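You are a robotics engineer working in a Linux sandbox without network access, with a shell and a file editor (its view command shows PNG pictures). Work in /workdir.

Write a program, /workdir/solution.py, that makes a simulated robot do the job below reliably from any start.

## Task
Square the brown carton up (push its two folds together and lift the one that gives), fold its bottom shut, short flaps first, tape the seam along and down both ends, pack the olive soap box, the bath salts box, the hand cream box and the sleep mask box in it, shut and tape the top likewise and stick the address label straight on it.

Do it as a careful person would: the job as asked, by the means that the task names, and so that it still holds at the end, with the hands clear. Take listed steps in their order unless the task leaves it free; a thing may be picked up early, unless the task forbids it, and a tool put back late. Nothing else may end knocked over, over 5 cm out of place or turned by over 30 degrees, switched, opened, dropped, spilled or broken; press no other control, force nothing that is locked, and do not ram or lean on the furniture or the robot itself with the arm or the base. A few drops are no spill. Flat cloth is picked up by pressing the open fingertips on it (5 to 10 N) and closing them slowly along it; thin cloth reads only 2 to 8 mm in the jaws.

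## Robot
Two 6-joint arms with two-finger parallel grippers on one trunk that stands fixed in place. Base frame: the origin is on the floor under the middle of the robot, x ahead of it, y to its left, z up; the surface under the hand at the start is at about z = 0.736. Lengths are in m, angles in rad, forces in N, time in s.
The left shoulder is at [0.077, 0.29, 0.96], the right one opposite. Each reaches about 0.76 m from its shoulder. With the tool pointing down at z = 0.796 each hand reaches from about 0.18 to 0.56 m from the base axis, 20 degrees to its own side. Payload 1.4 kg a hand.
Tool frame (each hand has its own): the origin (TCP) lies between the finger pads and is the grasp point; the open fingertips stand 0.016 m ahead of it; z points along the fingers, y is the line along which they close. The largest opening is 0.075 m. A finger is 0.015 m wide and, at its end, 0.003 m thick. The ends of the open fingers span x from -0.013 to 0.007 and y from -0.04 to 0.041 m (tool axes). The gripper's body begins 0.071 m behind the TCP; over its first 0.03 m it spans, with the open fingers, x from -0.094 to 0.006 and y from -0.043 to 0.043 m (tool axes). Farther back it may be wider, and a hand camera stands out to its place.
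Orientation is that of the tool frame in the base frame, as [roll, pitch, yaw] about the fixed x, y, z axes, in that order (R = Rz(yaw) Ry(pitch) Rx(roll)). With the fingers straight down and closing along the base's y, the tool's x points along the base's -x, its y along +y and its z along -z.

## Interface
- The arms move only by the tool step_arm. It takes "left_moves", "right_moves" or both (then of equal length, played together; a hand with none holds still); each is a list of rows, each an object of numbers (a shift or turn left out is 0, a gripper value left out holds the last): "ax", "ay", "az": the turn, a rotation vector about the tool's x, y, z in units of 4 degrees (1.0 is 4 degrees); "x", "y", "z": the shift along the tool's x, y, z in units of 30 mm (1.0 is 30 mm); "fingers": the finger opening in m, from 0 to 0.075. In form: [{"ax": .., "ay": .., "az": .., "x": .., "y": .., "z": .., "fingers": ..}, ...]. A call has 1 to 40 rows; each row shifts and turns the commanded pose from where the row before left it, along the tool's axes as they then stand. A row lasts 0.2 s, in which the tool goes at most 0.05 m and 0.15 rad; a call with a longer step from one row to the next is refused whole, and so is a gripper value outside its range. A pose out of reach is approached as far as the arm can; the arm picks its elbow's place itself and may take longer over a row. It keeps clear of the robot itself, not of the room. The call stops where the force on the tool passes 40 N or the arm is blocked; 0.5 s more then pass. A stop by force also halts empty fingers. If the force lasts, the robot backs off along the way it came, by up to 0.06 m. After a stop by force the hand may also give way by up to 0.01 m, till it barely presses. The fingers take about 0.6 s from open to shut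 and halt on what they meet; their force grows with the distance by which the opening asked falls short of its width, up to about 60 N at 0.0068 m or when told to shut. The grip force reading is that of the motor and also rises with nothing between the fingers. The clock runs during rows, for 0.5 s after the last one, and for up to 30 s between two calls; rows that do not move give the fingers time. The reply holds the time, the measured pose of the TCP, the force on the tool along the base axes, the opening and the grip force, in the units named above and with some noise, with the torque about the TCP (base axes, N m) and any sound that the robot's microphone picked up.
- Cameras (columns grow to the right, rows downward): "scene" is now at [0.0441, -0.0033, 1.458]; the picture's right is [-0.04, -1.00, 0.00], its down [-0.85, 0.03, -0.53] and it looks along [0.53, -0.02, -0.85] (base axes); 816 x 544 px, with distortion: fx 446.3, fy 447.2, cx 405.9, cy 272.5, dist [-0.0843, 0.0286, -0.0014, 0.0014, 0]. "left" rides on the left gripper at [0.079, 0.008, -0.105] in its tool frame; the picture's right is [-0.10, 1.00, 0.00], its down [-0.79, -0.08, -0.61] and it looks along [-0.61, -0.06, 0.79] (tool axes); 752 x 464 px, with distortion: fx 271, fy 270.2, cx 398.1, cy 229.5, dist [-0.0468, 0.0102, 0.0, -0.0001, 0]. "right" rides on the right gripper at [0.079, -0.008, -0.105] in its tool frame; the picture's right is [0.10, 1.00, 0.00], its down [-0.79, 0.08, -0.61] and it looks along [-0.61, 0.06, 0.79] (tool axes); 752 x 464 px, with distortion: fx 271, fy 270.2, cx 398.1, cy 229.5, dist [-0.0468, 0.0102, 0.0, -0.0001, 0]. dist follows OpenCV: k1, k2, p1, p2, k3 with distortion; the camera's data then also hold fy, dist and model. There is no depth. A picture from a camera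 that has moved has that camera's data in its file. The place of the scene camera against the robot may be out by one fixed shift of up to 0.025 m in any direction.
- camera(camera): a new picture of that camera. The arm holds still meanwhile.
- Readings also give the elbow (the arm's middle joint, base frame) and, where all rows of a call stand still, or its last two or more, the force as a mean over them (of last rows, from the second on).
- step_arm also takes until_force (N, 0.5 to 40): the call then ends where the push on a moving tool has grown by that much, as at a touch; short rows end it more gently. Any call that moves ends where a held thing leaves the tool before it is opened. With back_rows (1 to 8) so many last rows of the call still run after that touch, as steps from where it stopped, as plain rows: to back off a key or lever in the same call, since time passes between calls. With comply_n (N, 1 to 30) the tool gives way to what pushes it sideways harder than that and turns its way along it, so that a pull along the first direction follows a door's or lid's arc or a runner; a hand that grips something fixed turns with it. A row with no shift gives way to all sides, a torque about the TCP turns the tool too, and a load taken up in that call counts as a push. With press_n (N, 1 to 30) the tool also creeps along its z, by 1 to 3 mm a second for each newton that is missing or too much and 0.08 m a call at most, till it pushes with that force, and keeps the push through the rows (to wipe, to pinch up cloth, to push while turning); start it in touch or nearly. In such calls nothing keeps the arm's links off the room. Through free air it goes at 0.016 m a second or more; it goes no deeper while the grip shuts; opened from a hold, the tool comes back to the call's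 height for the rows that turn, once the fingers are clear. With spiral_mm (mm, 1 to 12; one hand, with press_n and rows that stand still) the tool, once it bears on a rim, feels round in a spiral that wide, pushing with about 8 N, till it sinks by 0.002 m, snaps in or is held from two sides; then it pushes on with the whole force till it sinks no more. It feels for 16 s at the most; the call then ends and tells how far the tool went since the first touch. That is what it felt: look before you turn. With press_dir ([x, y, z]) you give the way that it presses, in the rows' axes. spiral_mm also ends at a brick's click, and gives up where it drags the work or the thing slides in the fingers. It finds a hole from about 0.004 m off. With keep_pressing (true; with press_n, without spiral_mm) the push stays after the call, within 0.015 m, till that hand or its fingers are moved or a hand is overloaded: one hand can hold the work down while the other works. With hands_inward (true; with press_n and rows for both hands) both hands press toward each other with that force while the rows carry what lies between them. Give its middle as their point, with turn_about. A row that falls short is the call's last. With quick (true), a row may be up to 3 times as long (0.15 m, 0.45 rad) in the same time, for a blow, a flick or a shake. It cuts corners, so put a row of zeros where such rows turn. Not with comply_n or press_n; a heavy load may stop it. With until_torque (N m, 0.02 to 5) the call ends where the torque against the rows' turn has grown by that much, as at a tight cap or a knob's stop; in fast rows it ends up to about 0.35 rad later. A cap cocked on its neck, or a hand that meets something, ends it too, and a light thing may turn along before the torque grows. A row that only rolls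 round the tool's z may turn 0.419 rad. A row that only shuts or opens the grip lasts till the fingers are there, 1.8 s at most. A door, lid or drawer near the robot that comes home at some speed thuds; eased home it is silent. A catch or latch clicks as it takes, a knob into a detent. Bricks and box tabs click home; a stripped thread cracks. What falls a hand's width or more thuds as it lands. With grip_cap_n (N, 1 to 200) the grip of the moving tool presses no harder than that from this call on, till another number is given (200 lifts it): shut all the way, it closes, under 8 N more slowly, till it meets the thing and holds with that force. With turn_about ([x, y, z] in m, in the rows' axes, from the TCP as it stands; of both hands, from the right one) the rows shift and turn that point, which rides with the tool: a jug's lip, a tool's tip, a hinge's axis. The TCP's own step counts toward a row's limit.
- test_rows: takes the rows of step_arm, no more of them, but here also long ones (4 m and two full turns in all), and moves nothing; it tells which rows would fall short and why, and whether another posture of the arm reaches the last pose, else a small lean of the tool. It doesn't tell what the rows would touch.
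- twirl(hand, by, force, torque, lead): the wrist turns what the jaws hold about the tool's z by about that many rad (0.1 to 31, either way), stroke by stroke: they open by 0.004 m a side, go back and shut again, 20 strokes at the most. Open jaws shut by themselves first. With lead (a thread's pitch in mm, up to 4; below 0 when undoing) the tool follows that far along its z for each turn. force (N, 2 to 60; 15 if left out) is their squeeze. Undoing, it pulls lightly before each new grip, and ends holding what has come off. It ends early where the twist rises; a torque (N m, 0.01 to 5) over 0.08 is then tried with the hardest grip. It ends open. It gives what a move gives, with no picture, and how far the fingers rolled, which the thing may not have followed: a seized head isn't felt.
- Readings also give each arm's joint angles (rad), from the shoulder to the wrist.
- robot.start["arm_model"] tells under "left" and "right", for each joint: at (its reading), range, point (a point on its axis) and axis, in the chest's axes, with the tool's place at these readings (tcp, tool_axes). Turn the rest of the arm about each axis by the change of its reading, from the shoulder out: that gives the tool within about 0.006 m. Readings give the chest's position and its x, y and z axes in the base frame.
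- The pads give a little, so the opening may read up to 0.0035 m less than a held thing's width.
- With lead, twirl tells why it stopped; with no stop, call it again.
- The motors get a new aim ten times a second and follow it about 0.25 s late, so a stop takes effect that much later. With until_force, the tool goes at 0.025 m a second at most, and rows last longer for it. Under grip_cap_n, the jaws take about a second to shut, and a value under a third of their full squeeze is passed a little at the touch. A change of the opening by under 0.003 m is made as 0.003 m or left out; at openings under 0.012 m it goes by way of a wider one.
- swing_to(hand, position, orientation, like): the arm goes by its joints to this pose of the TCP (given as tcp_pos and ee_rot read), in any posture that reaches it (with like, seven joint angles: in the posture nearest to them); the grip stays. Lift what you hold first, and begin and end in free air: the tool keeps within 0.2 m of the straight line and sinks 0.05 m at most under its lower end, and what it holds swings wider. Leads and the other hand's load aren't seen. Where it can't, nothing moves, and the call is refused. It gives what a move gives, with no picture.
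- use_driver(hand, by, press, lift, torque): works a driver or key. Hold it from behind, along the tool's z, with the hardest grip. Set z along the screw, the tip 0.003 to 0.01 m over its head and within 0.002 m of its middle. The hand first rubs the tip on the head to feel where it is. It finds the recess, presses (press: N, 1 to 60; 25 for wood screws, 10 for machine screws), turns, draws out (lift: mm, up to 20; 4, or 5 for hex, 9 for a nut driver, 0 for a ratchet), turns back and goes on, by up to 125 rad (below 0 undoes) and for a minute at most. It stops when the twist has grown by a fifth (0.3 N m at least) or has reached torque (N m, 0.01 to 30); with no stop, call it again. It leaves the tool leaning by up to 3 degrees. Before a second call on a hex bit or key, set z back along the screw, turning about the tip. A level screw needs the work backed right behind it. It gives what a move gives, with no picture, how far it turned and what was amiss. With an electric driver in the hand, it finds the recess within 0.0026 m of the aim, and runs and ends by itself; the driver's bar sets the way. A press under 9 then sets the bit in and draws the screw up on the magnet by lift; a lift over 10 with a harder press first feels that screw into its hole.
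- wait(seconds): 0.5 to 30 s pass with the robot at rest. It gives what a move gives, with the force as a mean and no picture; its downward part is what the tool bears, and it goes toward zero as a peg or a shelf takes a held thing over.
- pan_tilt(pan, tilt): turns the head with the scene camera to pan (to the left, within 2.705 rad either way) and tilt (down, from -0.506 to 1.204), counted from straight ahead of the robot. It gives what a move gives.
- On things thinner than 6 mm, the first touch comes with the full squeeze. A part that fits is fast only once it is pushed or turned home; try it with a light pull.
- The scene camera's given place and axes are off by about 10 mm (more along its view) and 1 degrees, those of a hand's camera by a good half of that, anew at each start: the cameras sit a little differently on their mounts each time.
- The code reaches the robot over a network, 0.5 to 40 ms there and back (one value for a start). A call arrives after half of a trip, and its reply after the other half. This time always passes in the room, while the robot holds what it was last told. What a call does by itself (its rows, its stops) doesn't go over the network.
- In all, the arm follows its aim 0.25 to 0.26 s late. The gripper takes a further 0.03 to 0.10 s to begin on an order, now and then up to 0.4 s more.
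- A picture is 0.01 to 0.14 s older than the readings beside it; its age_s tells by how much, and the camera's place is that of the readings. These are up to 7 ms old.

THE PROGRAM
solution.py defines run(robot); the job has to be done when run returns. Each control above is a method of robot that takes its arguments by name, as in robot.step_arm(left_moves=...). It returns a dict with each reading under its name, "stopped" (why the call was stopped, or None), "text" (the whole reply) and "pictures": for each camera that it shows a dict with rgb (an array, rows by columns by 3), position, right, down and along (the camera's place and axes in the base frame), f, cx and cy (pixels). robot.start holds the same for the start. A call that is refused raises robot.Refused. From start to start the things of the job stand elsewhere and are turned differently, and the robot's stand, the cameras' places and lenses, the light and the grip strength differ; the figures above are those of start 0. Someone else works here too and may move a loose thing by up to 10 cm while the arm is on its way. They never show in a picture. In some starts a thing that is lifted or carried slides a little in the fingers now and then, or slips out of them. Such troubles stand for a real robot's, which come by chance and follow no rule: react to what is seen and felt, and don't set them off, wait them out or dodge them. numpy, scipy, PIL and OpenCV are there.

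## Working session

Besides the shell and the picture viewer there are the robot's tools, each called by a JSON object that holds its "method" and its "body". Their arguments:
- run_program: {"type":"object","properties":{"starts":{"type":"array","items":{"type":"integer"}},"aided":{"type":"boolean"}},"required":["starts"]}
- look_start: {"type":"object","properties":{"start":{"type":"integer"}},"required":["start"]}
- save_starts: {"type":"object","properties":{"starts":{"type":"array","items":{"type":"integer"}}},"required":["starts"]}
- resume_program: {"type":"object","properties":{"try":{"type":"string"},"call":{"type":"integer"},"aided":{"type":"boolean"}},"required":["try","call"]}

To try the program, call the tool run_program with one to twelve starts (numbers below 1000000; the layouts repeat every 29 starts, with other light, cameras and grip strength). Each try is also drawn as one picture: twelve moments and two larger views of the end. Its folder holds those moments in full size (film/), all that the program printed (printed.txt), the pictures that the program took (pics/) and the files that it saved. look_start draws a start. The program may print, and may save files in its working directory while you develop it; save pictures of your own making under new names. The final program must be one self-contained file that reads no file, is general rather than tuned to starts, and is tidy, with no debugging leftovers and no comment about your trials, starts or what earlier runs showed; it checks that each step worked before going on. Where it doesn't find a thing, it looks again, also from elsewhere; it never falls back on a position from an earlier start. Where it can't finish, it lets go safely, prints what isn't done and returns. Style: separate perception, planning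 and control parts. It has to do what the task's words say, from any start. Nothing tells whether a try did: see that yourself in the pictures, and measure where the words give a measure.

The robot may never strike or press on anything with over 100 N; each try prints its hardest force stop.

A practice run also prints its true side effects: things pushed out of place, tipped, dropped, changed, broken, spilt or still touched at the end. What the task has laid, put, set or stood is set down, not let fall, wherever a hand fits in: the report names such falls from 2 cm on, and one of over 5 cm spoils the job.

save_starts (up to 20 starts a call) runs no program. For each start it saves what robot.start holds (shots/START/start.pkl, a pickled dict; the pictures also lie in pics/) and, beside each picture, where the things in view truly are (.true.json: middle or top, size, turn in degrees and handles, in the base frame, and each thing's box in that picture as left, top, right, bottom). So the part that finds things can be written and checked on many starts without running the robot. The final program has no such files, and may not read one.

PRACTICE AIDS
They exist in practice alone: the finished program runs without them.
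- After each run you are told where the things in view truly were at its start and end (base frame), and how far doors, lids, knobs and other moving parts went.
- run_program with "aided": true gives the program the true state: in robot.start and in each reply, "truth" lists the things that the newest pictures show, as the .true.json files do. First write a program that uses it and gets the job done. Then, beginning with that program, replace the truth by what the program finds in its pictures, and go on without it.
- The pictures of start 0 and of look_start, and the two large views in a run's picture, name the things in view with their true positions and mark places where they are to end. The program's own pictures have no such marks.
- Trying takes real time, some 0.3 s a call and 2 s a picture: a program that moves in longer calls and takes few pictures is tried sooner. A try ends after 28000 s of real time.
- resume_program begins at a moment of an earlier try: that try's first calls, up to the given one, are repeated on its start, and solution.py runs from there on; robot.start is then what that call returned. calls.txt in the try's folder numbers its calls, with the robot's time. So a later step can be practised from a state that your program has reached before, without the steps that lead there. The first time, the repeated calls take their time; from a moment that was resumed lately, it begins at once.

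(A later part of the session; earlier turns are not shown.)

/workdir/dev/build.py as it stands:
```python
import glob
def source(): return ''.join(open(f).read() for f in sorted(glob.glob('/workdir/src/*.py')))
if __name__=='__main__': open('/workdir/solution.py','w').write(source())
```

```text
truly, at the start (base frame, m): brown carton middle [0.513, -0.222, 0.75], turned -98.0 degrees; olive soap box middle [0.433, 0.023, 0.763], turned 86.0 degrees; brown carton inside top [0.468, -0.216, 0.832], turned -98.0 degrees; bath salts box middle [0.5, 0.029, 0.767], turned 91.0 degrees; hand cream box middle [0.571, -0.023, 0.763], turned -62.0 degrees; sleep mask box middle [0.455, 0.141, 0.761], turned -6.0 degrees; address label middle [0.7, 0.039, 0.824], turned -73.0 degrees; brown carton front bottom flap middle [0.422, -0.21, 0.75], turned to 0.0 degrees (shut 90.0, open 0.0); brown carton left bottom flap middle [0.43, -0.181, 0.757], turned to 0.0 degrees (shut 90.0, open 0.0); brown carton back bottom flap middle [0.401, -0.369, 0.76], turned to 0.0 degrees (shut 90.0, open 0.0); brown carton left wall middle [0.517, -0.192, 0.757], turned to 2.0 degrees (shut 90.0, open 0.0); brown carton back wall middle [0.491, -0.381, 0.76], turned to 178.0 degrees (shut 90.0, open 0.0); brown carton left top flap middle [0.603, -0.204, 0.757], turned to 0.0 degrees (shut 90.0, open 0.0); brown carton front top flap middle [0.603, -0.234, 0.75], turned to 0.0 degrees (shut 90.0, open 0.0); twine spool middle [0.573, 0.284, 0.79], turned -94.0 degrees; brown carton back top flap middle [0.582, -0.393, 0.76], turned to 0.0 degrees (shut 90.0, open 0.0)
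truly, at the end (base frame, m): brown carton middle [0.55, -0.2, 0.801], turned -71.0 degrees; address label middle [0.441, -0.241, 0.853], turned -161.0 degrees; brown carton right top flap middle [0.496, -0.296, 0.848], turned to 90.0 degrees (shut 90.0, open 0.0); brown carton back top flap middle [0.435, -0.243, 0.851], turned to 90.2 degrees (shut 90.0, open 0.0); brown carton right wall middle [0.51, -0.334, 0.801], turned to 89.2 degrees (shut 90.0, open 0.0); red tape gun middle [0.535, -0.578, 0.777], turned -2.0 degrees; brown carton back wall middle [0.396, -0.257, 0.801], turned to 90.8 degrees (shut 90.0, open 0.0); brown carton front top flap middle [0.512, -0.214, 0.851], turned to 90.2 degrees (shut 90.0, open 0.0); brown carton left top flap middle [0.45, -0.161, 0.848], turned to 90.0 degrees (shut 90.0, open 0.0); note pad middle [0.495, -0.783, 0.755], turned -102.0 degrees
truly, parts that move: brown carton front bottom flap turns from 90 (shut) to 0 (open) degrees: 0 at the start, -3.2 to 90.3 on the way, 90 at the end; brown carton left bottom flap turns from 90 (shut) to 0 (open) degrees: 0 at the start, -39 to 133.2 on the way, 89.7 at the end; brown carton back bottom flap turns from 90 (shut) to 0 (open) degrees: 0 at the start, -1.4 to 90.3 on the way, 90 at the end; brown carton left wall turns from 90 (shut) to 0 (open) degrees: 2 at the start, 2 to 132 on the way, 89.2 at the end; brown carton back wall turns from 90 (shut) to 0 (open) degrees: 178 at the start, 48 to 178 on the way, 90.8 at the end; brown carton left top flap turns from 90 (shut) to 0 (open) degrees: 0 at the start, -0.5 to 130.9 on the way, 90 at the end; brown carton front top flap turns from 90 (shut) to 0 (open) degrees: 0 at the start, -3.5 to 90.3 on the way, 90.2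 at the end; brown carton back top flap turns from 90 (shut) to 0 (open) degrees: 0 at the start, -3.3 to 90.3 on the way, 90.2 at the end

start 132: the program ran to its end; ended at 1326 s after 712 calls; force stops 0; side effects: none; picture: runs/110_start132/film.png
truly, at the start (base frame, m): brown carton middle [0.498, -0.152, 0.741], turned -82.0 degrees; olive soap box middle [0.46, 0.084, 0.754], turned 12.0 degrees; brown carton inside top [0.454, -0.158, 0.823], turned -82.0 degrees; bath salts box middle [0.472, 0.259, 0.759], turned 14.0 degrees; hand cream box middle [0.591, 0.092, 0.754], turned 114.0 degrees; sleep mask box middle [0.623, 0.228, 0.752], turned 84.0 degrees; address label middle [0.694, 0.014, 0.814], turned -87.0 degrees; brown carton left bottom flap middle [0.407, -0.134, 0.748], turned to 0.0 degrees (shut 90.0, open 0.0); brown carton front bottom flap middle [0.407, -0.164, 0.741], turned to 0.0 degrees (shut 90.0, open 0.0); brown carton left wall middle [0.494, -0.122, 0.748], turned to 2.0 degrees (shut 90.0, open 0.0); brown carton back bottom flap middle [0.429, -0.323, 0.75], turned to 0.0 degrees (shut 90.0, open 0.0); twine spool middle [0.58, 0.322, 0.784], turned -97.0 degrees; brown carton left top flap middle [0.581, -0.111, 0.748], turned to 0.0 degrees (shut 90.0, open 0.0); brown carton front top flap middle [0.588, -0.14, 0.741], turned to 0.0 degrees (shut 90.0, open 0.0); brown carton back wall middle [0.519, -0.31, 0.75], turned to 178.0 degrees (shut 90.0, open 0.0); brown carton back top flap middle [0.61, -0.298, 0.75], turned to 0.0 degrees (shut 90.0, open 0.0)
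truly, at the end (base frame, m): brown carton middle [0.549, -0.171, 0.792], turned -59.0 degrees; address label middle [0.448, -0.229, 0.844], turned -152.0 degrees; brown carton back top flap middle [0.445, -0.236, 0.842], turned to 90.2 degrees (shut 90.0, open 0.0); brown carton right top flap middle [0.517, -0.275, 0.838], turned to 90.0 degrees (shut 90.0, open 0.0); brown carton back wall middle [0.411, -0.257, 0.792], turned to 90.7 degrees (shut 90.0, open 0.0); red tape gun middle [0.552, -0.547, 0.768], turned -10.0 degrees; brown carton right wall middle [0.538, -0.31, 0.792], turned to 89.3 degrees (shut 90.0, open 0.0); note pad middle [0.442, -0.739, 0.745], turned -105.0 degrees; brown carton front top flap middle [0.515, -0.192, 0.842], turned to 90.2 degrees (shut 90.0, open 0.0); brown carton left top flap middle [0.443, -0.153, 0.838], turned to 90.0 degrees (shut 90.0, open 0.0)
truly, parts that move: brown carton left bottom flap turns from 90 (shut) to 0 (open) degrees: 0 at the start, -41.4 to 131.9 on the way, 89.7 at the end; brown carton front bottom flap turns from 90 (shut) to 0 (open) degrees: 0 at the start, -3 to 90.3 on the way, 90 at the end; brown carton left wall turns from 90 (shut) to 0 (open) degrees: 2 at the start, 2 to 134.1 on the way, 89.3 at the end; brown carton back bottom flap turns from 90 (shut) to 0 (open) degrees: 0 at the start, -1.4 to 90.3 on the way, 90 at the end; brown carton left top flap turns from 90 (shut) to 0 (open) degrees: 0 at the start, -2.1 to 124.5 on the way, 90 at the end; brown carton front top flap turns from 90 (shut) to 0 (open) degrees: 0 at the start, -2.5 to 90.3 on the way, 90.2 at the end; brown carton back wall turns from 90 (shut) to 0 (open) degrees: 178 at the start, 45.9 to 178 on the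 way, 90.7 at the end; brown carton back top flap turns from 90 (shut) to 0 (open) degrees: 0 at the start, -2.3 to 90.3 on the way, 90.2 at the end
```

```bash
cd /workdir && wc -l src/* && ls keep
```

```text
   328 src/00_base.py
   146 src/05_things.py
   252 src/10_control.py
   159 src/20_pictures.py
   147 src/30_calib.py
   193 src/35_outlines.py
   187 src/40_carton.py
    90 src/45_senses.py
   128 src/50_plan.py
   206 src/55_rehearse.py
   830 src/60_moves.py
   112 src/70_perform.py
   379 src/80_job.py
  3157 total
solution_095.py
solution_103.py
src_096
src_098
src_101
src_103
src_105
```

```bash
cd /workdir && cp -r src keep/src_110 && python3 dev/build.py && cp solution.py keep/solution_110.py && cat src/40_carton.py
```

```text
# ======================================================================================
# Perception: the carton, by its outline and its edges
# ======================================================================================

RIM = np.array([(x, 0.0, z) for z in (-1, 1) for x in np.linspace(-0.88, 0.88, 8)]
               + [(x, 0.0, z) for x in (-1, 1) for z in np.linspace(-0.75, 0.75, 4)])
RIM_STEP = np.where(np.abs(RIM[:, :1]) < 1, 0.25 * X, 0.5 * UP)
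RIM_USED = ((RIM[:, 2] > -1) | (np.arange(12)[:, None] < 4)).ravel()       # a crease counts once


def rim_points(boxes, rim=RIM):
    middles, axes, halves = boxes
    return (middles[:, None] + (rim * halves[:, None]) @ axes.transpose(0, 2, 1)).reshape(-1, 3)[RIM_USED]


def depths(view, boxes, pixels):
    """The depth at which the rays through some pixels first meet one of the boxes; infinite if they miss."""
    middles, axes, halves = boxes
    eyes, slopes = (view.pose[0] - middles)[:, None] @ axes, 1 / (view.rays(pixels) @ axes + 1e-12)
    middle, half = -eyes * slopes, halves[:, None] * np.abs(slopes)
    entry, leave = (middle - half).max(2), (middle + half).min(2)
    return np.where((entry < leave) & (leave > 0), entry, np.inf).min(0)


class CartonSight:
    """What one picture says about the carton: where board shows, and where edges do. Off the table, brown says little."""

    EDGE_WORTH = 3.0      # an edge counts as much as so many pixels of outline

    def __init__(self, picture, table):
        self.view, self.open = picture.view, picture.open
        self.misaim = 0.3 if picture.view.name == "scene" else 1.8      # by how many pixels the whole picture may be off
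        self.board = (2 * picture.board() - 1) * (1 - picture.red()) * picture.open
        rays = coarse_rays(self.view)
        backed_by_table = table.inset(self.view.pose[0] + rays * (table.height - self.view.pose[0][2]) / np.minimum(rays[..., 2:], -1e-6)) > 0
        self.evidence = np.minimum(self.board, 0.15 + 0.85 * cv2.resize(np.float32(backed_by_table), self.open.shape[::-1]))
        self.slopes = np.dstack([cv2.Sobel(picture.light, -1, *order) * picture.open / 8 for order in ((1, 0), (0, 1))])

    def edges(self, boxes):
        """The rim points in sight: indices, pixels, steps along the edge, normals, and 1 or -1 by the side that is off the carton."""
        view, points = self.view, rim_points(boxes)
        pixels, depth = view.project(points), local(view.pose, points)[:, 2]
        shown = np.flatnonzero((depth > 0.05) & (sample(self.open, pixels) > 0.5) & (depths(view, boxes, pixels) > depth - 0.008))
        pixels, scale = pixels[shown], view.focal[0] / depth[shown, None]
        steps, faces = (view.project(rim_points(boxes, RIM + by)[shown]) - pixels for by in (RIM_STEP, Y))
        normals = steps[:, ::-1] * (1, -1) / norm(steps, axis=1, keepdims=True)
        off = [np.all([np.isinf(depths(view, boxes, pixels + side * by * scale * normals)) for by in (0.004, 0.014)], 0) for side in (1, -1)]
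        outward = off[0] * 1.0 - off[1]
        return shown, pixels + (outward * np.abs(np.sum(faces * normals, 1)))[:, None] * normals, steps, normals, outward

    def profiles(self, image, pixels, steps, normals, offsets):
        """Across each piece of edge: the values of an image, and the evidence of an edge."""
        spots = pixels[:, None, None] + offsets[:, None, None] * normals[:, None, None] + vec(-0.33, 0, 0.33)[:, None] * steps[:, None, None]
        slopes = sample(self.slopes, spots)
        across = np.sum(slopes * normals[:, None, None], -1) ** 2
        return sample(image, spots).mean(2), self.EDGE_WORTH * ((across / (np.sum(slopes ** 2, -1) + 0.025 ** 2)) ** 2).mean(2)

    def support(self, carton):
        """How well the picture agrees with a carton. Edges that fall on each other count once."""
        _, pixels, steps, normals, _ = self.edges(stacked(carton.panels()))
        edge = self.profiles(self.evidence, pixels, steps, normals, np.arange(-2.0, 2.1))[1].max(1) - 0.3 * self.EDGE_WORTH
        lengths, offsets = norm(steps, axis=1), pixels - pixels[:, None]
        overlaps = np.clip((lengths + lengths[:, None]) / 2 - norm(offsets, axis=2), 0, np.minimum(lengths, lengths[:, None]))
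        lengths *= lengths / np.sum(overlaps * (np.abs(np.sum(offsets * normals[:, None], 2)) < 4) * (normals @ normals.T) ** 4, 1)
        return (covered(self.view, self.evidence, list(map(corners, carton.panels()))) + 3 * edge @ lengths) * self.weight(carton)

    def weight(self, carton):
        return max(norm(self.view.pose[0] - carton.pose[0]), 0.15) / self.view.focal[0] / 0.025

    def linearised(self, carton, varied, reach):
        """How each rim point in sight moves across its edge with the carton and with the camera's aim, and its scores up to `reach` either way."""
        shown, pixels, steps, normals, outward = self.edges(stacked(carton.panels()))
        places = np.array([self.view.project(rim_points(stacked(one.panels()))[shown]) for one in [carton] + varied])
        board, edge = self.profiles(self.evidence, pixels, steps, normals, np.arange(-reach, reach + 1.0))
        scores = outward[:, None] * (np.cumsum(board, 1) - board / 2) + ndimage.gaussian_filter1d(edge, 0.7 + reach / 30, 1)
        return (100 * np.sum((places[1:] - places[0]) * normals, 2).T, normals * self.misaim,
                scores * norm(steps, axis=1, keepdims=True) * self.weight(carton))


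def doubts(across=0.015, height=0.001, tilt=0.7, yaw=5.0, angle=3.0, flaps=8.0):
    """How far a carton may be from what is expected of it; the angles are given in degrees."""
    return np.r_[across, across, height, rad([tilt, tilt, yaw, angle]), rad(flaps) * np.ones(4)]


def fit_carton(sights, expected, doubt, anchor=lambda carton: carton.wall(NEAR)):
    """The carton near an expected one that agrees best with the sights. The doubts about its pose are those of the frame anchor(carton)."""
    rng, (point, axes) = np.random.default_rng(0), anchor(expected)
    z, misaims = np.zeros(len(doubt)), np.zeros(2 * len(sights))

    def varied(z):
        x = z * doubt
        carton = Carton(expected.pose, expected.angle + x[6], expected.flaps + np.outer((1, 0), x[7:]))
        return carton.moved(anchor(carton), (point + x[:3], turn(x[3:6]) @ axes))

    for spread, reach in ((1.3, 45), (0.7, 25), (0.3, 12), (0.12, 6)):
        carton, neighbours = varied(z), [varied(z + 0.01 * step) for step in np.eye(len(z))]
        motions, slips, scores = zip(*(sight.linearised(carton, neighbours, reach) for sight in sights))
        motions, scores, middle = np.c_[np.vstack(motions), block_diag(*slips)], np.vstack(scores), np.r_[z, misaims]
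        covariance, rows = spread ** 2 * np.eye(len(middle)), np.arange(len(scores)) * (2 * reach + 1)
        for _ in range(14):
            brood = rng.multivariate_normal(middle, covariance, 240)
            part, whole = np.modf(np.clip((brood - np.r_[z, 0 * misaims]) @ motions.T + reach, 0, 2 * reach - 0.01) + rows)
            totals = np.sum(scores.take(whole.astype(int)) * (1 - part) + scores.take(whole.astype(int) + 1) * part, 1)
            steps = brood[np.argsort(2 * np.sum(brood ** 2, 1) - totals)[:30]] - middle
            middle, covariance = middle + steps.mean(0), 0.3 * covariance + 0.7 * steps.T @ steps / len(steps)
        z, misaims = np.split(middle, [len(z)])
    return varied(z)


def support(sights, carton):
    return sum(sight.support(carton) for sight in sights)


def agreement(sights, carton):
    """The share of a carton's outline that has board inside it, and an edge or something else outside."""
    sums = np.zeros(2)
    for sight in sights:
        _, pixels, steps, normals, outward = sight.edges(stacked(carton.panels()))
        board, edge = sight.profiles(sight.board, pixels, steps, normals * outward[:, None], np.linspace(-0.26, 0.26, 7) / sight.weight(carton))
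        ends = np.maximum(1 - board[:, -1], 2 * edge[:, 2:-2].max(1) / sight.EDGE_WORTH) * np.maximum(board[:, 0], 0) / 2
        weights = np.abs(outward) * norm(steps, axis=1) * sight.weight(carton)
        sums += weights @ ends, weights.sum()
    return sums[0] / (sums[1] + 1)


def scan_flaps(sights, carton):
    """The carton with each upper flap at the angle, of all at which it can rest, that the sights support best."""
    shut = carton.folded(range(4), 90)
    if carton.flaps[UPPER].min() > rad(20) and not carton.shut(UPPER):
        if carton.flaps[UPPER, list(SIDES)].mean() > rad(60) or support(sights, shut) > support(sights, carton):
            return shut
    for wall in SIDES + ENDS:
        now = deg(carton.flaps[UPPER, wall])
        if wall in SIDES or carton.flaps[UPPER, list(SIDES)].max() < 1:
            angles = [now] + [angle for angle in (*range(-21, 60 if wall in SIDES else 85, 7), 90) if abs(angle - now) > 14]
            carton = carton.folded([wall], max(angles, key=lambda angle: support(sights, carton.folded([wall], angle)) + 15 * (angle == now)))
    return carton


def place_carton(sights, carton, reach):
    """The carton shifted and turned on the table to where its rough outline covers the most board; it may first leap so far."""
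    points = local(carton.pose, np.vstack([corners(panel) for panel in carton.panels()]))
    points, weights = points[ConvexHull(points).vertices], [sight.weight(carton) ** 2 for sight in sights]

    def pose(x):
        return carton.pose[0] + (x[0], x[1], 0.0), rot_z(x[2]) @ carton.pose[1]

    def cover(x):
        return 0.003 * sum(weight * covered(sight.view, sight.evidence, [place(pose(x), points)]) for sight, weight in zip(sights, weights))

    start = max(itertools.product(*(np.linspace(-most, most, 1 + 2 * int(reach / 0.08)) for most in (reach, 1.5 * reach, 4 * reach))), key=cover)
    return carton.at(pose(search(cover, start, (0.06, 0.06, 0.36), np.inf, 20, 1)[0]))


def find_carton(sights, guesses, doubt):
    """The carton at rest: as the first guess has it if that agrees with the sights, else as the best of them has it; or None."""
    def fitted(carton):
        for _ in range(2):
            carton = fit_carton(sights, carton, doubt(carton))
            scanned = scan_flaps(sights, carton) if carton.stands() else carton
            if np.abs(scanned.flaps - carton.flaps).max() < 0.01:
                return carton
            carton = scanned
        return fit_carton(sights, carton, doubt(carton))

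    carton = fitted(guesses[0])
    for reach, enough in ((0.0, 0.75), (0.33, 0.55)):
        if agreement(sights, carton) < enough:
            carton = max([carton] + [fitted(place_carton(sights, guess, reach)) for guess in guesses], key=partial(support, sights))
    return carton if agreement(sights, carton) > 0.5 else None


def tape_shares(pictures, carton):
    """How much of the right end's strip, of the seam and of the left end's strip is taped; None for what is not in sight."""
    down, along = np.linspace(0.04, 0.015, 6), np.linspace(-0.1, 0.1, 21)
    shares = []
    for normal, line in ((X, [(END, 0.0, z) for z in down]), (UP, [(x, 0.0, TOP) for x in along]), (-X, [(-END, 0.0, z) for z in down])):
        points = place(carton.pose, np.array(line)[:, None] + np.outer((-0.008, 0.008, -0.045, 0.045), Y))
        worths = [unit(local(carton.pose, picture.view.pose[0]) - line[0]) @ normal * sample(picture.open, picture.view.project(points)).min()
                  for picture in pictures]
        best, asides = pictures[np.argmax(worths)], vec(-0.015, 0.0, 0.015)[:, None, None, None] * carton.pose[1][:, 1]
        colours = sample(np.dstack([best.light / 0.075, best.warm / 0.12, best.green / 0.035]), best.view.project(points + asides))
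        unlike = norm(colours[:, :, :2] - colours[:, :, 2:].mean(2, keepdims=True), axis=3)
        shares.append(np.mean(unlike > 1, (1, 2)).max() if max(worths) > 0.2 else None)
    return shares
```

```bash
cd /workdir && cat src/80_job.py && cat runs/110_start125/log.txt | cut -c1-220 | tail -40
```

```text
# ======================================================================================
# The job
# ======================================================================================

ASIDE = {"left": (vec(0.18, 0.52, 1.0), tool(55, 10)), "right": (vec(0.17, -0.55, 1.0), tool(-60, 10))}
ROUGH_TABLE_HEIGHT = 0.736
ATTEMPTS = 8
SQUEEZES = ((0.0027, 0.002, (22, 27)), (0.0033, 0.001, (22, 28)), (0.002, 0.003, (22, 28, 33)))    # how deep each hand pushes, and how hard


class Bench:
    """What is known of the things on the table, and looking for them."""

    righted = False

    def __init__(self, rig, senses):
        self.rig, self.senses = rig, senses
        self.table = self.carton = self.gun = self.label = self.label_hold = None
        self.goods, self.packed = {}, {}

    def things(self, *but):
        if self.carton is None:
            return []
        named = {name: [box] for name, box in self.goods.items()}
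        named["carton"] = [self.carton.bounds()]
        named["gun"] = within_frame(self.gun, GUN_BOXES)
        named["label"] = within_frame(self.label, [FEEDER]) + [(self.label, LABEL_HALF)]
        return [box for name, boxes in named.items() if name not in but for box in boxes]

    def space(self, *but):
        return Space(self.rig, self.table, self.things(*but))

    def rest(self):
        for hand in HANDS:
            go(self.rig, self.table, self.things("carton") + self.carton.panels(), hand, self.rig.arm[hand].joints(WATCH[hand]), 0.0)

    def tour(self, hand, *stops):
        """Views by a hand's camera from some lists of joint angles."""
        views = []
        for pending in stops:
            while pending:
                goal = pending.pop(int(np.abs(pending - self.rig.joints(hand)).sum(1).argmin()))
                with suppress(Unfinished):
                    go(self.rig, self.table, self.things(), hand, goal, margins=[0.05])
                    views.append(self.rig.look(hand))
        go(self.rig, self.table, self.things(), hand, self.rig.arm[hand].joints(ASIDE[hand]), margins=(0.05, 0.03))
        return views

    def survey(self):
        """Look at the table with all cameras, calibrate the robot on the flat carton, and find the things."""
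        rig, senses = self.rig, self.senses
        for hand in HANDS:
            rig.anchor(hand)
        rig.sweep(dict.fromkeys(HANDS, OPEN), **{hand: [rig.arm[hand].joints(ASIDE[hand])] for hand in HANDS})
        rig.turn_head(-0.2, 1.0)
        first = [Picture(rig.look(), plan_grid(0.01, ROUGH_TABLE_HEIGHT)[25:55, 50:130].reshape(-1, 3))]
        self.table = senses.table = Table(first[0], ROUGH_TABLE_HEIGHT)
        flat = found(find_flat_carton(first[0], self.table), "flat carton")
        self.table.carve(first, [(flat, FLAT_HALF + 0.008)])
        goods = [point for name in GOODS for point in spot_goods(name, first, self.table)[:1]]
        beside = {"left": np.median(goods or [flat[0] + 0.35 * Y], 0), "right": (find_gun(first, self.table) or shifted(flat, -0.3 * Y))[0]}
        views = [first[0].view]
        for hand in HANDS:
            space = Space(rig, self.table, [])
            views += self.tour(hand, space.viewpoints(hand, flat[0], 8), space.viewpoints(hand, beside[hand], 3, (0.3, 0.4)))
        views.append(rig.look())
        flat = senses.calibrate(views, flat)
        self.table = senses.table = Table(senses.picture(views[-1]), flat[0][2])
        pictures = [senses.picture(view) for view in views]
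        senses.usual = {camera: np.median([picture.base for picture in pictures if picture.view.name == camera], 0) for camera in CAMERAS}
        self.goods = {name: found(find_goods(name, pictures, self.table), name) for name in GOODS}
        self.gun = found(find_gun(pictures, self.table), "tape gun")
        self.label = found(find_label(pictures, self.table), "label")
        self.carton = lying(flat, rad(2))
        self.table.carve(pictures, self.things("carton") + within_frame(self.gun, [GUN_ROOM])
                         + [(flat, FLAT_HALF), (self.label, LABEL_HALF + 0.03 * UP)])
        self.rest()

    def find(self, name, finder, places):
        """What finder(pictures) gives; if that is nothing, the hands' cameras look at some places from elsewhere."""
        self.rest()
        pictures = self.senses.pictures()
        thing = finder(pictures)
        for hand in HANDS:
            if thing is None:
                views = self.tour(hand, *(self.space().viewpoints(hand, point, 2, (0.28, 0.42), 0.05) for point in places))
                pictures += map(self.senses.picture, views + [self.rig.look()])
                thing = finder(pictures)
                self.rest()
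        return found(thing, name)

    def find_carton(self, expected):
        self.carton, guesses = expected, [expected] + ways_to_rest(expected, self.table.height, self.righted)
        self.carton = self.find("carton", lambda pictures: find_carton(self.senses.sights(pictures), guesses, doubts_at_rest), [expected.pose[0]])

    def find_gun(self, expected):
        self.gun = expected
        self.gun = self.find("tape gun", partial(find_gun, table=self.table), [expected[0]])

    def find_box(self, name, expected):
        """Find one of the goods that is not yet packed, on the table or in the carton; if it has moved, from close by."""
        self.goods[name] = known = expected, self.goods[name][1]
        places = [expected[0], self.carton.pose[0]]

        def finder(pictures):
            close = len(pictures) > len(CAMERAS)
            box = find_goods(name, pictures, self.table, known, tumbled=close)
            self.goods[name] = box or known
            places[0] = self.goods[name][0][0]
            return box if close or box and apart(box[0], expected)[0] < 0.012 else None

        self.goods[name] = box = self.find(name, finder, places)
        if self.carton.shut(LOWER) and (np.abs(local(self.carton.pose, box[0][0])) < (LONG / 2, SHORT / 2, 1.0)).all():
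            self.packed[name] = within_frame(invert(self.carton.pose), [self.goods.pop(name)])[0]

    def find_all(self):
        """Find the things anew: any of them may have been moved."""
        self.find_carton(self.carton)
        self.find_gun(self.gun)
        for name, (pose, _) in list(self.goods.items()):
            self.find_box(name, pose)
        if not self.label_hold or fit_label(self.senses.pictures(), self.label):
            self.label, self.label_hold = self.find("label", partial(find_label, table=self.table), [self.label[0]]), None


def merit(plan, wanted):
    """0 for a plan with the room wanted, and less by what it lacks; what is to follow may have a little less."""
    return min(plan.ease(with_following=False) - wanted, 0) + min(plan.ease() - wanted + TIGHT, 0)


def both_ways(box):
    return [((box[0][0], box[0][1] @ rot_z(half)), box[1]) for half in (0, np.pi)]


class Job(Bench):
    """The steps of the job. Each goes on from how the things are, and raises Unfinished unless it sees that it is done."""

    attempt, hints = 0, ()

    # ---- Planning and making room

    def wanted_room(self):
        return TIGHT * (0.6 + self.attempt % 2)

    def plan(self, handled, *manoeuvres, attempts=2):
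        return best_plan(self.space(*handled), manoeuvres, attempts, self.wanted_room(), self.hints)

    def perform(self, plan):
        if plan.ease(with_following=False) < -TIGHT * (1 + self.attempt / 2):
            raise Unfinished("the arms have no room for it")
        plan = plan.varied(self.attempt) if self.attempt in (3, 5, 6) else plan
        do, self.hints = Performance(self.rig, self.senses, plan), plan.hints()
        try:
            return plan.manoeuvre(do)
        except Unfinished:
            do.let_go()
            raise

    def arrange(self, handled, *groups):
        """A plan from the first of some groups of manoeuvres that has room enough, for which the goods and the gun are moved if need be."""
        loose, options = tuple(name for name in ("gun", *self.goods) if name not in handled), []
        for manoeuvres, ignored in itertools.product(filter(None, groups), dict.fromkeys([(), tuple(self.goods), loose])):
            plan = self.plan([*handled, *ignored], *manoeuvres, attempts=3 + self.attempt)
            options.append((merit(plan, self.wanted_room()) - TIGHT / 3 * len(options), plan, ignored))
            if max(option[0] for option in options) >= -TIGHT / 3 * len(options):
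                break
        _, plan, ignored = max(options, key=lambda option: option[0])

        def ease_with(boxes):
            return plan.within(Space(self.rig, self.table, plan.space.things + boxes)).ease() - min(plan.ease(), TIGHT)

        for name in ignored:
            if ease_with(within_frame(self.gun, GUN_BOXES) if name == "gun" else [self.goods[name]]) < -0.001:
                (self.lay_gun_ready if name == "gun" else partial(self.lay_box_aside, name))(
                    lambda boxes: ease_with([(pose, half + 0.01) for pose, half in boxes]) > -0.001)
        return plan.within(self.space(*handled))

    def work_on_carton(self, manoeuvre, *handled, most_shifts=1):
        """Perform a manoeuvre on the carton, after shifting that to a better place if need be."""
        for shifts_left in range(most_shifts, -1, -1):
            direct = partial(manoeuvre, carton=self.carton)
            plan = self.arrange(["carton", *handled], [direct], shifts_left and shifts(self.carton, manoeuvre))
            if plan.manoeuvre is direct:
                return self.perform(plan)
            self.find_carton(self.perform(plan))

    def work_on_gun(self, *manoeuvres):
        """Perform one of some manoeuvres on the gun, after bringing that to a better place if need be."""
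        manoeuvres = [partial(manoeuvre, yaw=yaw) for yaw in (0, 180) for manoeuvre in manoeuvres]

        def plan(*ways):
            return self.plan(["gun"], *(partial(way, gun=self.gun) for way in ways), attempts=2 + self.attempt)

        for shifts_left in (2, 1, 0):
            best = direct = plan(*manoeuvres)
            for shifting in ([partial(shift_gun, yaw=yaw, following=one) for yaw in (0, 180) for one in (manoeuvres[0], manoeuvres[-1])],
                             [partial(draw_gun, yaw=yaw) for yaw in (0, 180)]):
                if shifts_left and best.ease() < -TIGHT / 2:
                    best = max(best, plan(*shifting), key=Plan.ease)
            self.find_gun(self.perform(best))
            if best is direct:
                return

    def move_gun(self, *goals):
        self.work_on_gun(*(partial(move_gun, goal=goal) for goal in goals))

    def ease_of_taking(self, gun):
        return Plan(self.space("gun", "carton"), partial(lift_gun, gun=gun)).ease()

    def lay_gun_ready(self, harmless=lambda boxes: True):
        """Lay the gun out of the way and, if it can be, so that it can be taken for taping."""
        def places(wish):
            return self.space("gun").free_places(wish, (0.06, 0.06, 0.3), GUN_BALLS, GUN_FEET, 0.012)

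        ready = (gun for gun in places((vec(0.46, -0.58, self.gun[0][2]), rot_z(rad(40))))
                 if all(self.ease_of_taking(swung(gun, gun[0], yaw * UP)) > TIGHT for yaw in (-0.08, 0.08)))
        goals = (gun for gun in itertools.chain(ready, places(self.gun)) if harmless(within_frame(gun, GUN_BOXES)))
        self.move_gun(*itertools.islice(goals, 5))

    def neighbours(self, name):
        return [box for other, box in self.goods.items() if other != name]

    def lay_box(self, name, wish, suits):
        """Lay one of the goods near a point, in a place for which suits(box) holds."""
        def takings():
            return [dict(hand=hand, name=name, box=box) for box in both_ways(self.goods[name]) for hand in self.hands_for(box[0][0])]

        def moving():
            return self.plan(["carton", *self.goods], *(partial(move_box, **taking, goal=goal, around=self.carton.panels() + self.neighbours(name))
                                                        for pair in goals for taking in takings() for goal, _ in pair), attempts=1)

        (middle, _), half = self.goods[name]
        places = (pose for spread, margin in (((0.08, 0.08, 2.0), 0.02), ((0.08, 0.2, 2.0), 0.012), ((0.1, 0.5, 2.0), 0.01)) for pose in
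                  self.space(name).free_places((vec(*wish, middle[2]), np.eye(3)), spread, filling(half, 0.012), CORNERS[::2] * half, margin))
        goals = list(itertools.islice((both_ways((pose, half)) for pose in places if any(map(suits, both_ways((pose, half))))), 4))
        plan = moving()
        if plan.ease() < 0:
            drawing = self.plan([name], *(partial(draw_box, **taking) for taking in takings()), attempts=3)
            if drawing.ease() > plan.ease():
                self.find_box(name, self.perform(drawing))
                plan = moving()
        self.find_box(name, self.perform(plan))

    def lay_box_aside(self, name, harmless):
        """Lay one of the goods out of the way, where it can easily be taken."""
        space, around = self.space("carton", *self.goods), self.carton.panels() + self.neighbours(name)
        self.lay_box(name, (0.36, 0.25), lambda box: any(
            Plan(space, lambda do: pick_box(do, hand, name, box, box_grip(do, box[1], -30, -10, 20), around)).ease() > 0
            for hand in self.hands_for(box[0][0])) and harmless([box]))

    def hands_for(self, point):
        """The hands that reach a point on the table with ease, or else the nearer one."""
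        distances = {hand: norm((point - self.rig.arm[hand].shoulder)[:2]) for hand in HANDS}
        return [hand for hand in HANDS if distances[hand] < max(0.52, min(distances.values()) + 0.03)]

    # ---- The steps

    def square_up(self):
        if not self.carton.stands() and self.carton.angle < rad(17):
            *depths, forces = SQUEEZES[self.attempt % len(SQUEEZES)]
            self.find_carton(self.work_on_carton(partial(open_up, depths=dict(zip(HANDS, depths)), forces=forces)))
            if self.carton.angle < rad(17):
                raise Unfinished("it has stayed flat")
        if not self.carton.stands():
            self.find_carton(self.work_on_carton(stand_up))
        if not self.carton.stands():
            raise Unfinished("it does not stand")

    def fold(self):
        """Fold the upper flaps so far that they can be pressed shut."""
        def folded(walls, degrees):
            return self.carton.flaps[UPPER, list(walls)].min() > rad(degrees) and abs(self.carton.angle - SQUARE) < rad(8)

        tallest = max((2 * half[2] for _, half in self.packed.values()), default=0.0)
        deepest = min(90 + deg(np.arcsin(min((2 * SHORT_HINGE - BOARD - tallest) / FLAP, 1.0))), DEEPEST)
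        for manoeuvre, walls, degrees in ((partial(tuck, deepest=deepest), [LEFT], 50), (partial(fold, deepest=deepest), range(4), 26), (crease, SIDES, 38)):
            if not folded(walls, degrees + 5 * (manoeuvre is crease and self.attempt > 0)):
                self.find_carton(self.work_on_carton(manoeuvre))
            if not folded(walls, degrees):
                raise Unfinished("the flaps have sprung back")

    def taped(self):
        shares = tape_shares(self.senses.pictures(), self.carton) if self.carton.shut(UPPER) else []
        return min((share - least for share, least in zip(shares, (0.45, 0.7, 0.7)) if share is not None), default=-1.0) >= 0

    def seal(self):
        if self.taped():
            return
        if self.ease_of_taking(self.gun) < TIGHT / 2:
            self.lay_gun_ready()
        self.fold()
        self.find_carton(self.work_on_carton(partial(tape, gun=self.gun), "gun"))
        if not self.taped():
            raise Unfinished("the tape does not hold all the way")

    def turn_over(self):
        height, halves = self.table.height, [self.goods[name][1] for name in GOODS]
        if self.carton.stands() and self.carton.shut(UPPER):
            self.find_carton(self.work_on_carton(partial(lay_down, height=height)))
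        if not self.carton.stands():
            self.righted = True
            self.find_carton(self.perform(self.plan(["carton"], *(
                partial(set_upright, carton=self.carton, height=height, following=partial(try_packing, halves=halves, hand=hand))
                for hand in HANDS), attempts=1)))
        if not (self.carton.stands() and self.carton.shut(LOWER)):
            raise Unfinished("it does not stand on its bottom")

    def pack(self, name):
        """Pack one of the goods; first the carton or the box is moved, if no hand can both take it and put it in."""
        def packing(hand, box):
            return partial(pack, carton=self.carton, hand=hand, name=name, box=box, packed=packed, loose=self.neighbours(name))

        packed, handled = list(self.packed.values()), ["carton", *self.goods]
        for moves_left in (2, 1, 0) * (name in self.goods):
            box = self.goods[name]
            trials = [partial(try_packing, halves=[box[1]], hand=hand, packed=packed) for hand in HANDS]
            trial = self.plan(["carton"], *(partial(one, carton=self.carton) for one in trials))
            taker, enough, self.hints = trial.manoeuvre.keywords["hand"], min(trial.ease(), TIGHT) - 0.002, trial.chosen
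            plan = self.plan(handled, *(packing(hand, one) for hand in self.hands_for(box[0][0]) for one in both_ways(box)), attempts=1)
            if plan.ease() > max(enough, 0) or not moves_left:
                self.packed[name] = self.perform(plan)
                del self.goods[name]
                return self.find_carton(self.carton)
            if trial.ease() > 0 or moves_left == 1:
                space = self.space(*handled)
                self.lay_box(name, (0.38, 0.2 if taker == "left" else -0.02), lambda box: taker in self.hands_for(box[0][0])
                             and Plan(space, packing(taker, box), trial.chosen).ease() > enough)
            else:
                self.find_carton(self.perform(self.plan(["carton"], *(shift for one in trials for shift in shifts(self.carton, one)))))

    def stick_label(self):
        if not self.label_hold:
            self.label_hold = self.work_on_carton(partial(take_label, label=self.label), "label")
        if self.rig.load["left"].source:
            hold = self.work_on_carton(partial(show_label, hold=self.label_hold), most_shifts=0)
            self.work_on_carton(partial(lay_label, hold=hold), most_shifts=0)
        self.find_carton(self.carton)
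        goal = compose(self.carton.pose, LABEL_SPOT)
        label = self.find("label on the carton", partial(fit_label, guess=goal, spread=(0.015, 0.015, 0.0005, 0.1)), [goal[0]])
        self.work_on_carton(partial(smooth_label, label=label), most_shifts=0)
        self.rest()
        if apart(label, goal)[1] > rad(8):
            print("The label is not straight.")

    def return_gun(self):
        self.move_gun(self.senses.gun_home)
        near(self.gun, self.senses.gun_home, "tape gun")

    def steps(self):
        return [("finding the things", self.survey), ("squaring the carton up", self.square_up),
                ("shutting and taping the bottom", self.seal), ("turning the carton over", self.turn_over),
                *(("packing the " + name, partial(self.pack, name)) for name in GOODS),
                ("shutting and taping the top", self.seal), ("sticking the label on", self.stick_label),
                ("putting the tape gun back", self.return_gun)]

    def carry_out(self, name, step):
        """Try a step until it is done; gives whether it is."""
        for self.attempt in range(ATTEMPTS):
            try:
                if self.attempt and self.carton:
                    self.find_all()
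                    if self.gun[1][2, 2] < 0:
                        self.work_on_gun(right_gun)
                step()
                return True
            except Unfinished as trouble:
                print("Trouble with %s: %s." % (name, trouble))
        return False


def run(robot):
    rig = Rig(robot)
    job = Job(rig, Senses(rig))
    undone = list(itertools.dropwhile(lambda step: job.carry_out(*step), job.steps()))
    if len(undone) > 1 and job.senses.gun_home and job.carry_out(*undone[-1]):
        undone.pop()
    print("Not done: %s." % ", ".join(name for name, _ in undone) if undone else "All done.")
#307 carton d[6 1 0] r[0 0 1] th88 up[39 90 33 81] lo[0 0 0 0] ERR d[12 2 1] r[0 0 1] th-1 up[-1 2 -9 -7] lo[0 0 -1 0] ag0.80
  #315 heard: rip
  #316 heard: rip
  #320 heard: rip
  #321 heard: rip
  #326 heard: rip
  #327 heard: rip, rip
  #328 heard: rip
  #330 heard: rip
  #334 heard: rip
  #336 heard: rip
  #337 heard: snap
tape shares [1.0, 1.0, 1.0]
== step 3 at call 354 t 733 cpu 193
> #354 lay_down (0.40 -0.13 -93) 
> #381 set_upright (0.37 -0.21 -94) 
== step 4 at call 401 t 840 cpu 216
> #401 move_box (0.36 -0.04 19) 
> #425 pack (-0.04 0.05 0) 
#441 carton d[-3 -6 0] r[0 0 0] th91 up[0 0 1 0] lo[90 90 90 90] FAILED ag0.44
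Trouble with packing the olive soap box: the carton is not to be seen.
> #489 pack (-0.04 0.05 0) 
#500 carton d[-4 -4 0] r[0 1 0] th91 up[0 0 1 0] lo[90 90 90 90] FAILED ag0.37
Trouble with packing the olive soap box: the carton is not to be seen.
#525 find box d[-2 -8 0] r[0 0 -5] ERR d[-3 -11 0] r[0 0 -4]
> #537 pack (-0.04 0.05 0) 
#552 carton d[-4 -5 0] r[-1 0 -1] th91 up[0 0 1 0] lo[90 90 90 90] FAILED ag0.36
Trouble with packing the olive soap box: the carton is not to be seen.
> #590 pack (-0.04 0.05 0) 
#605 carton d[-1 -5 0] r[0 0 -1] th91 up[0 0 1 0] lo[90 90 90 90] FAILED ag0.38
Trouble with packing the olive soap box: the carton is not to be seen.
> #643 pack (-0.04 0.05 0) 
#658 carton d[-4 -4 0] r[0 1 0] th91 up[0 0 1 0] lo[90 90 90 90] FAILED ag0.37
Trouble with packing the olive soap box: the carton is not to be seen.
#685 find box d[4 -2 0] r[0 0 3] ERR d[-2 -6 0] r[0 0 6]
#688 find box d[-1 2 0] r[0 0 5] ERR d[-4 -3 -1] r[0 0 6]
> #697 pack (-0.04 0.05 0) 
#711 carton d[-4 -5 0] r[0 0 -1] th91 up[0 0 1 0] lo[90 90 90 90] FAILED ag0.38
Trouble with packing the olive soap box: the carton is not to be seen.
== step end at call 722 t 1358 cpu 316
```

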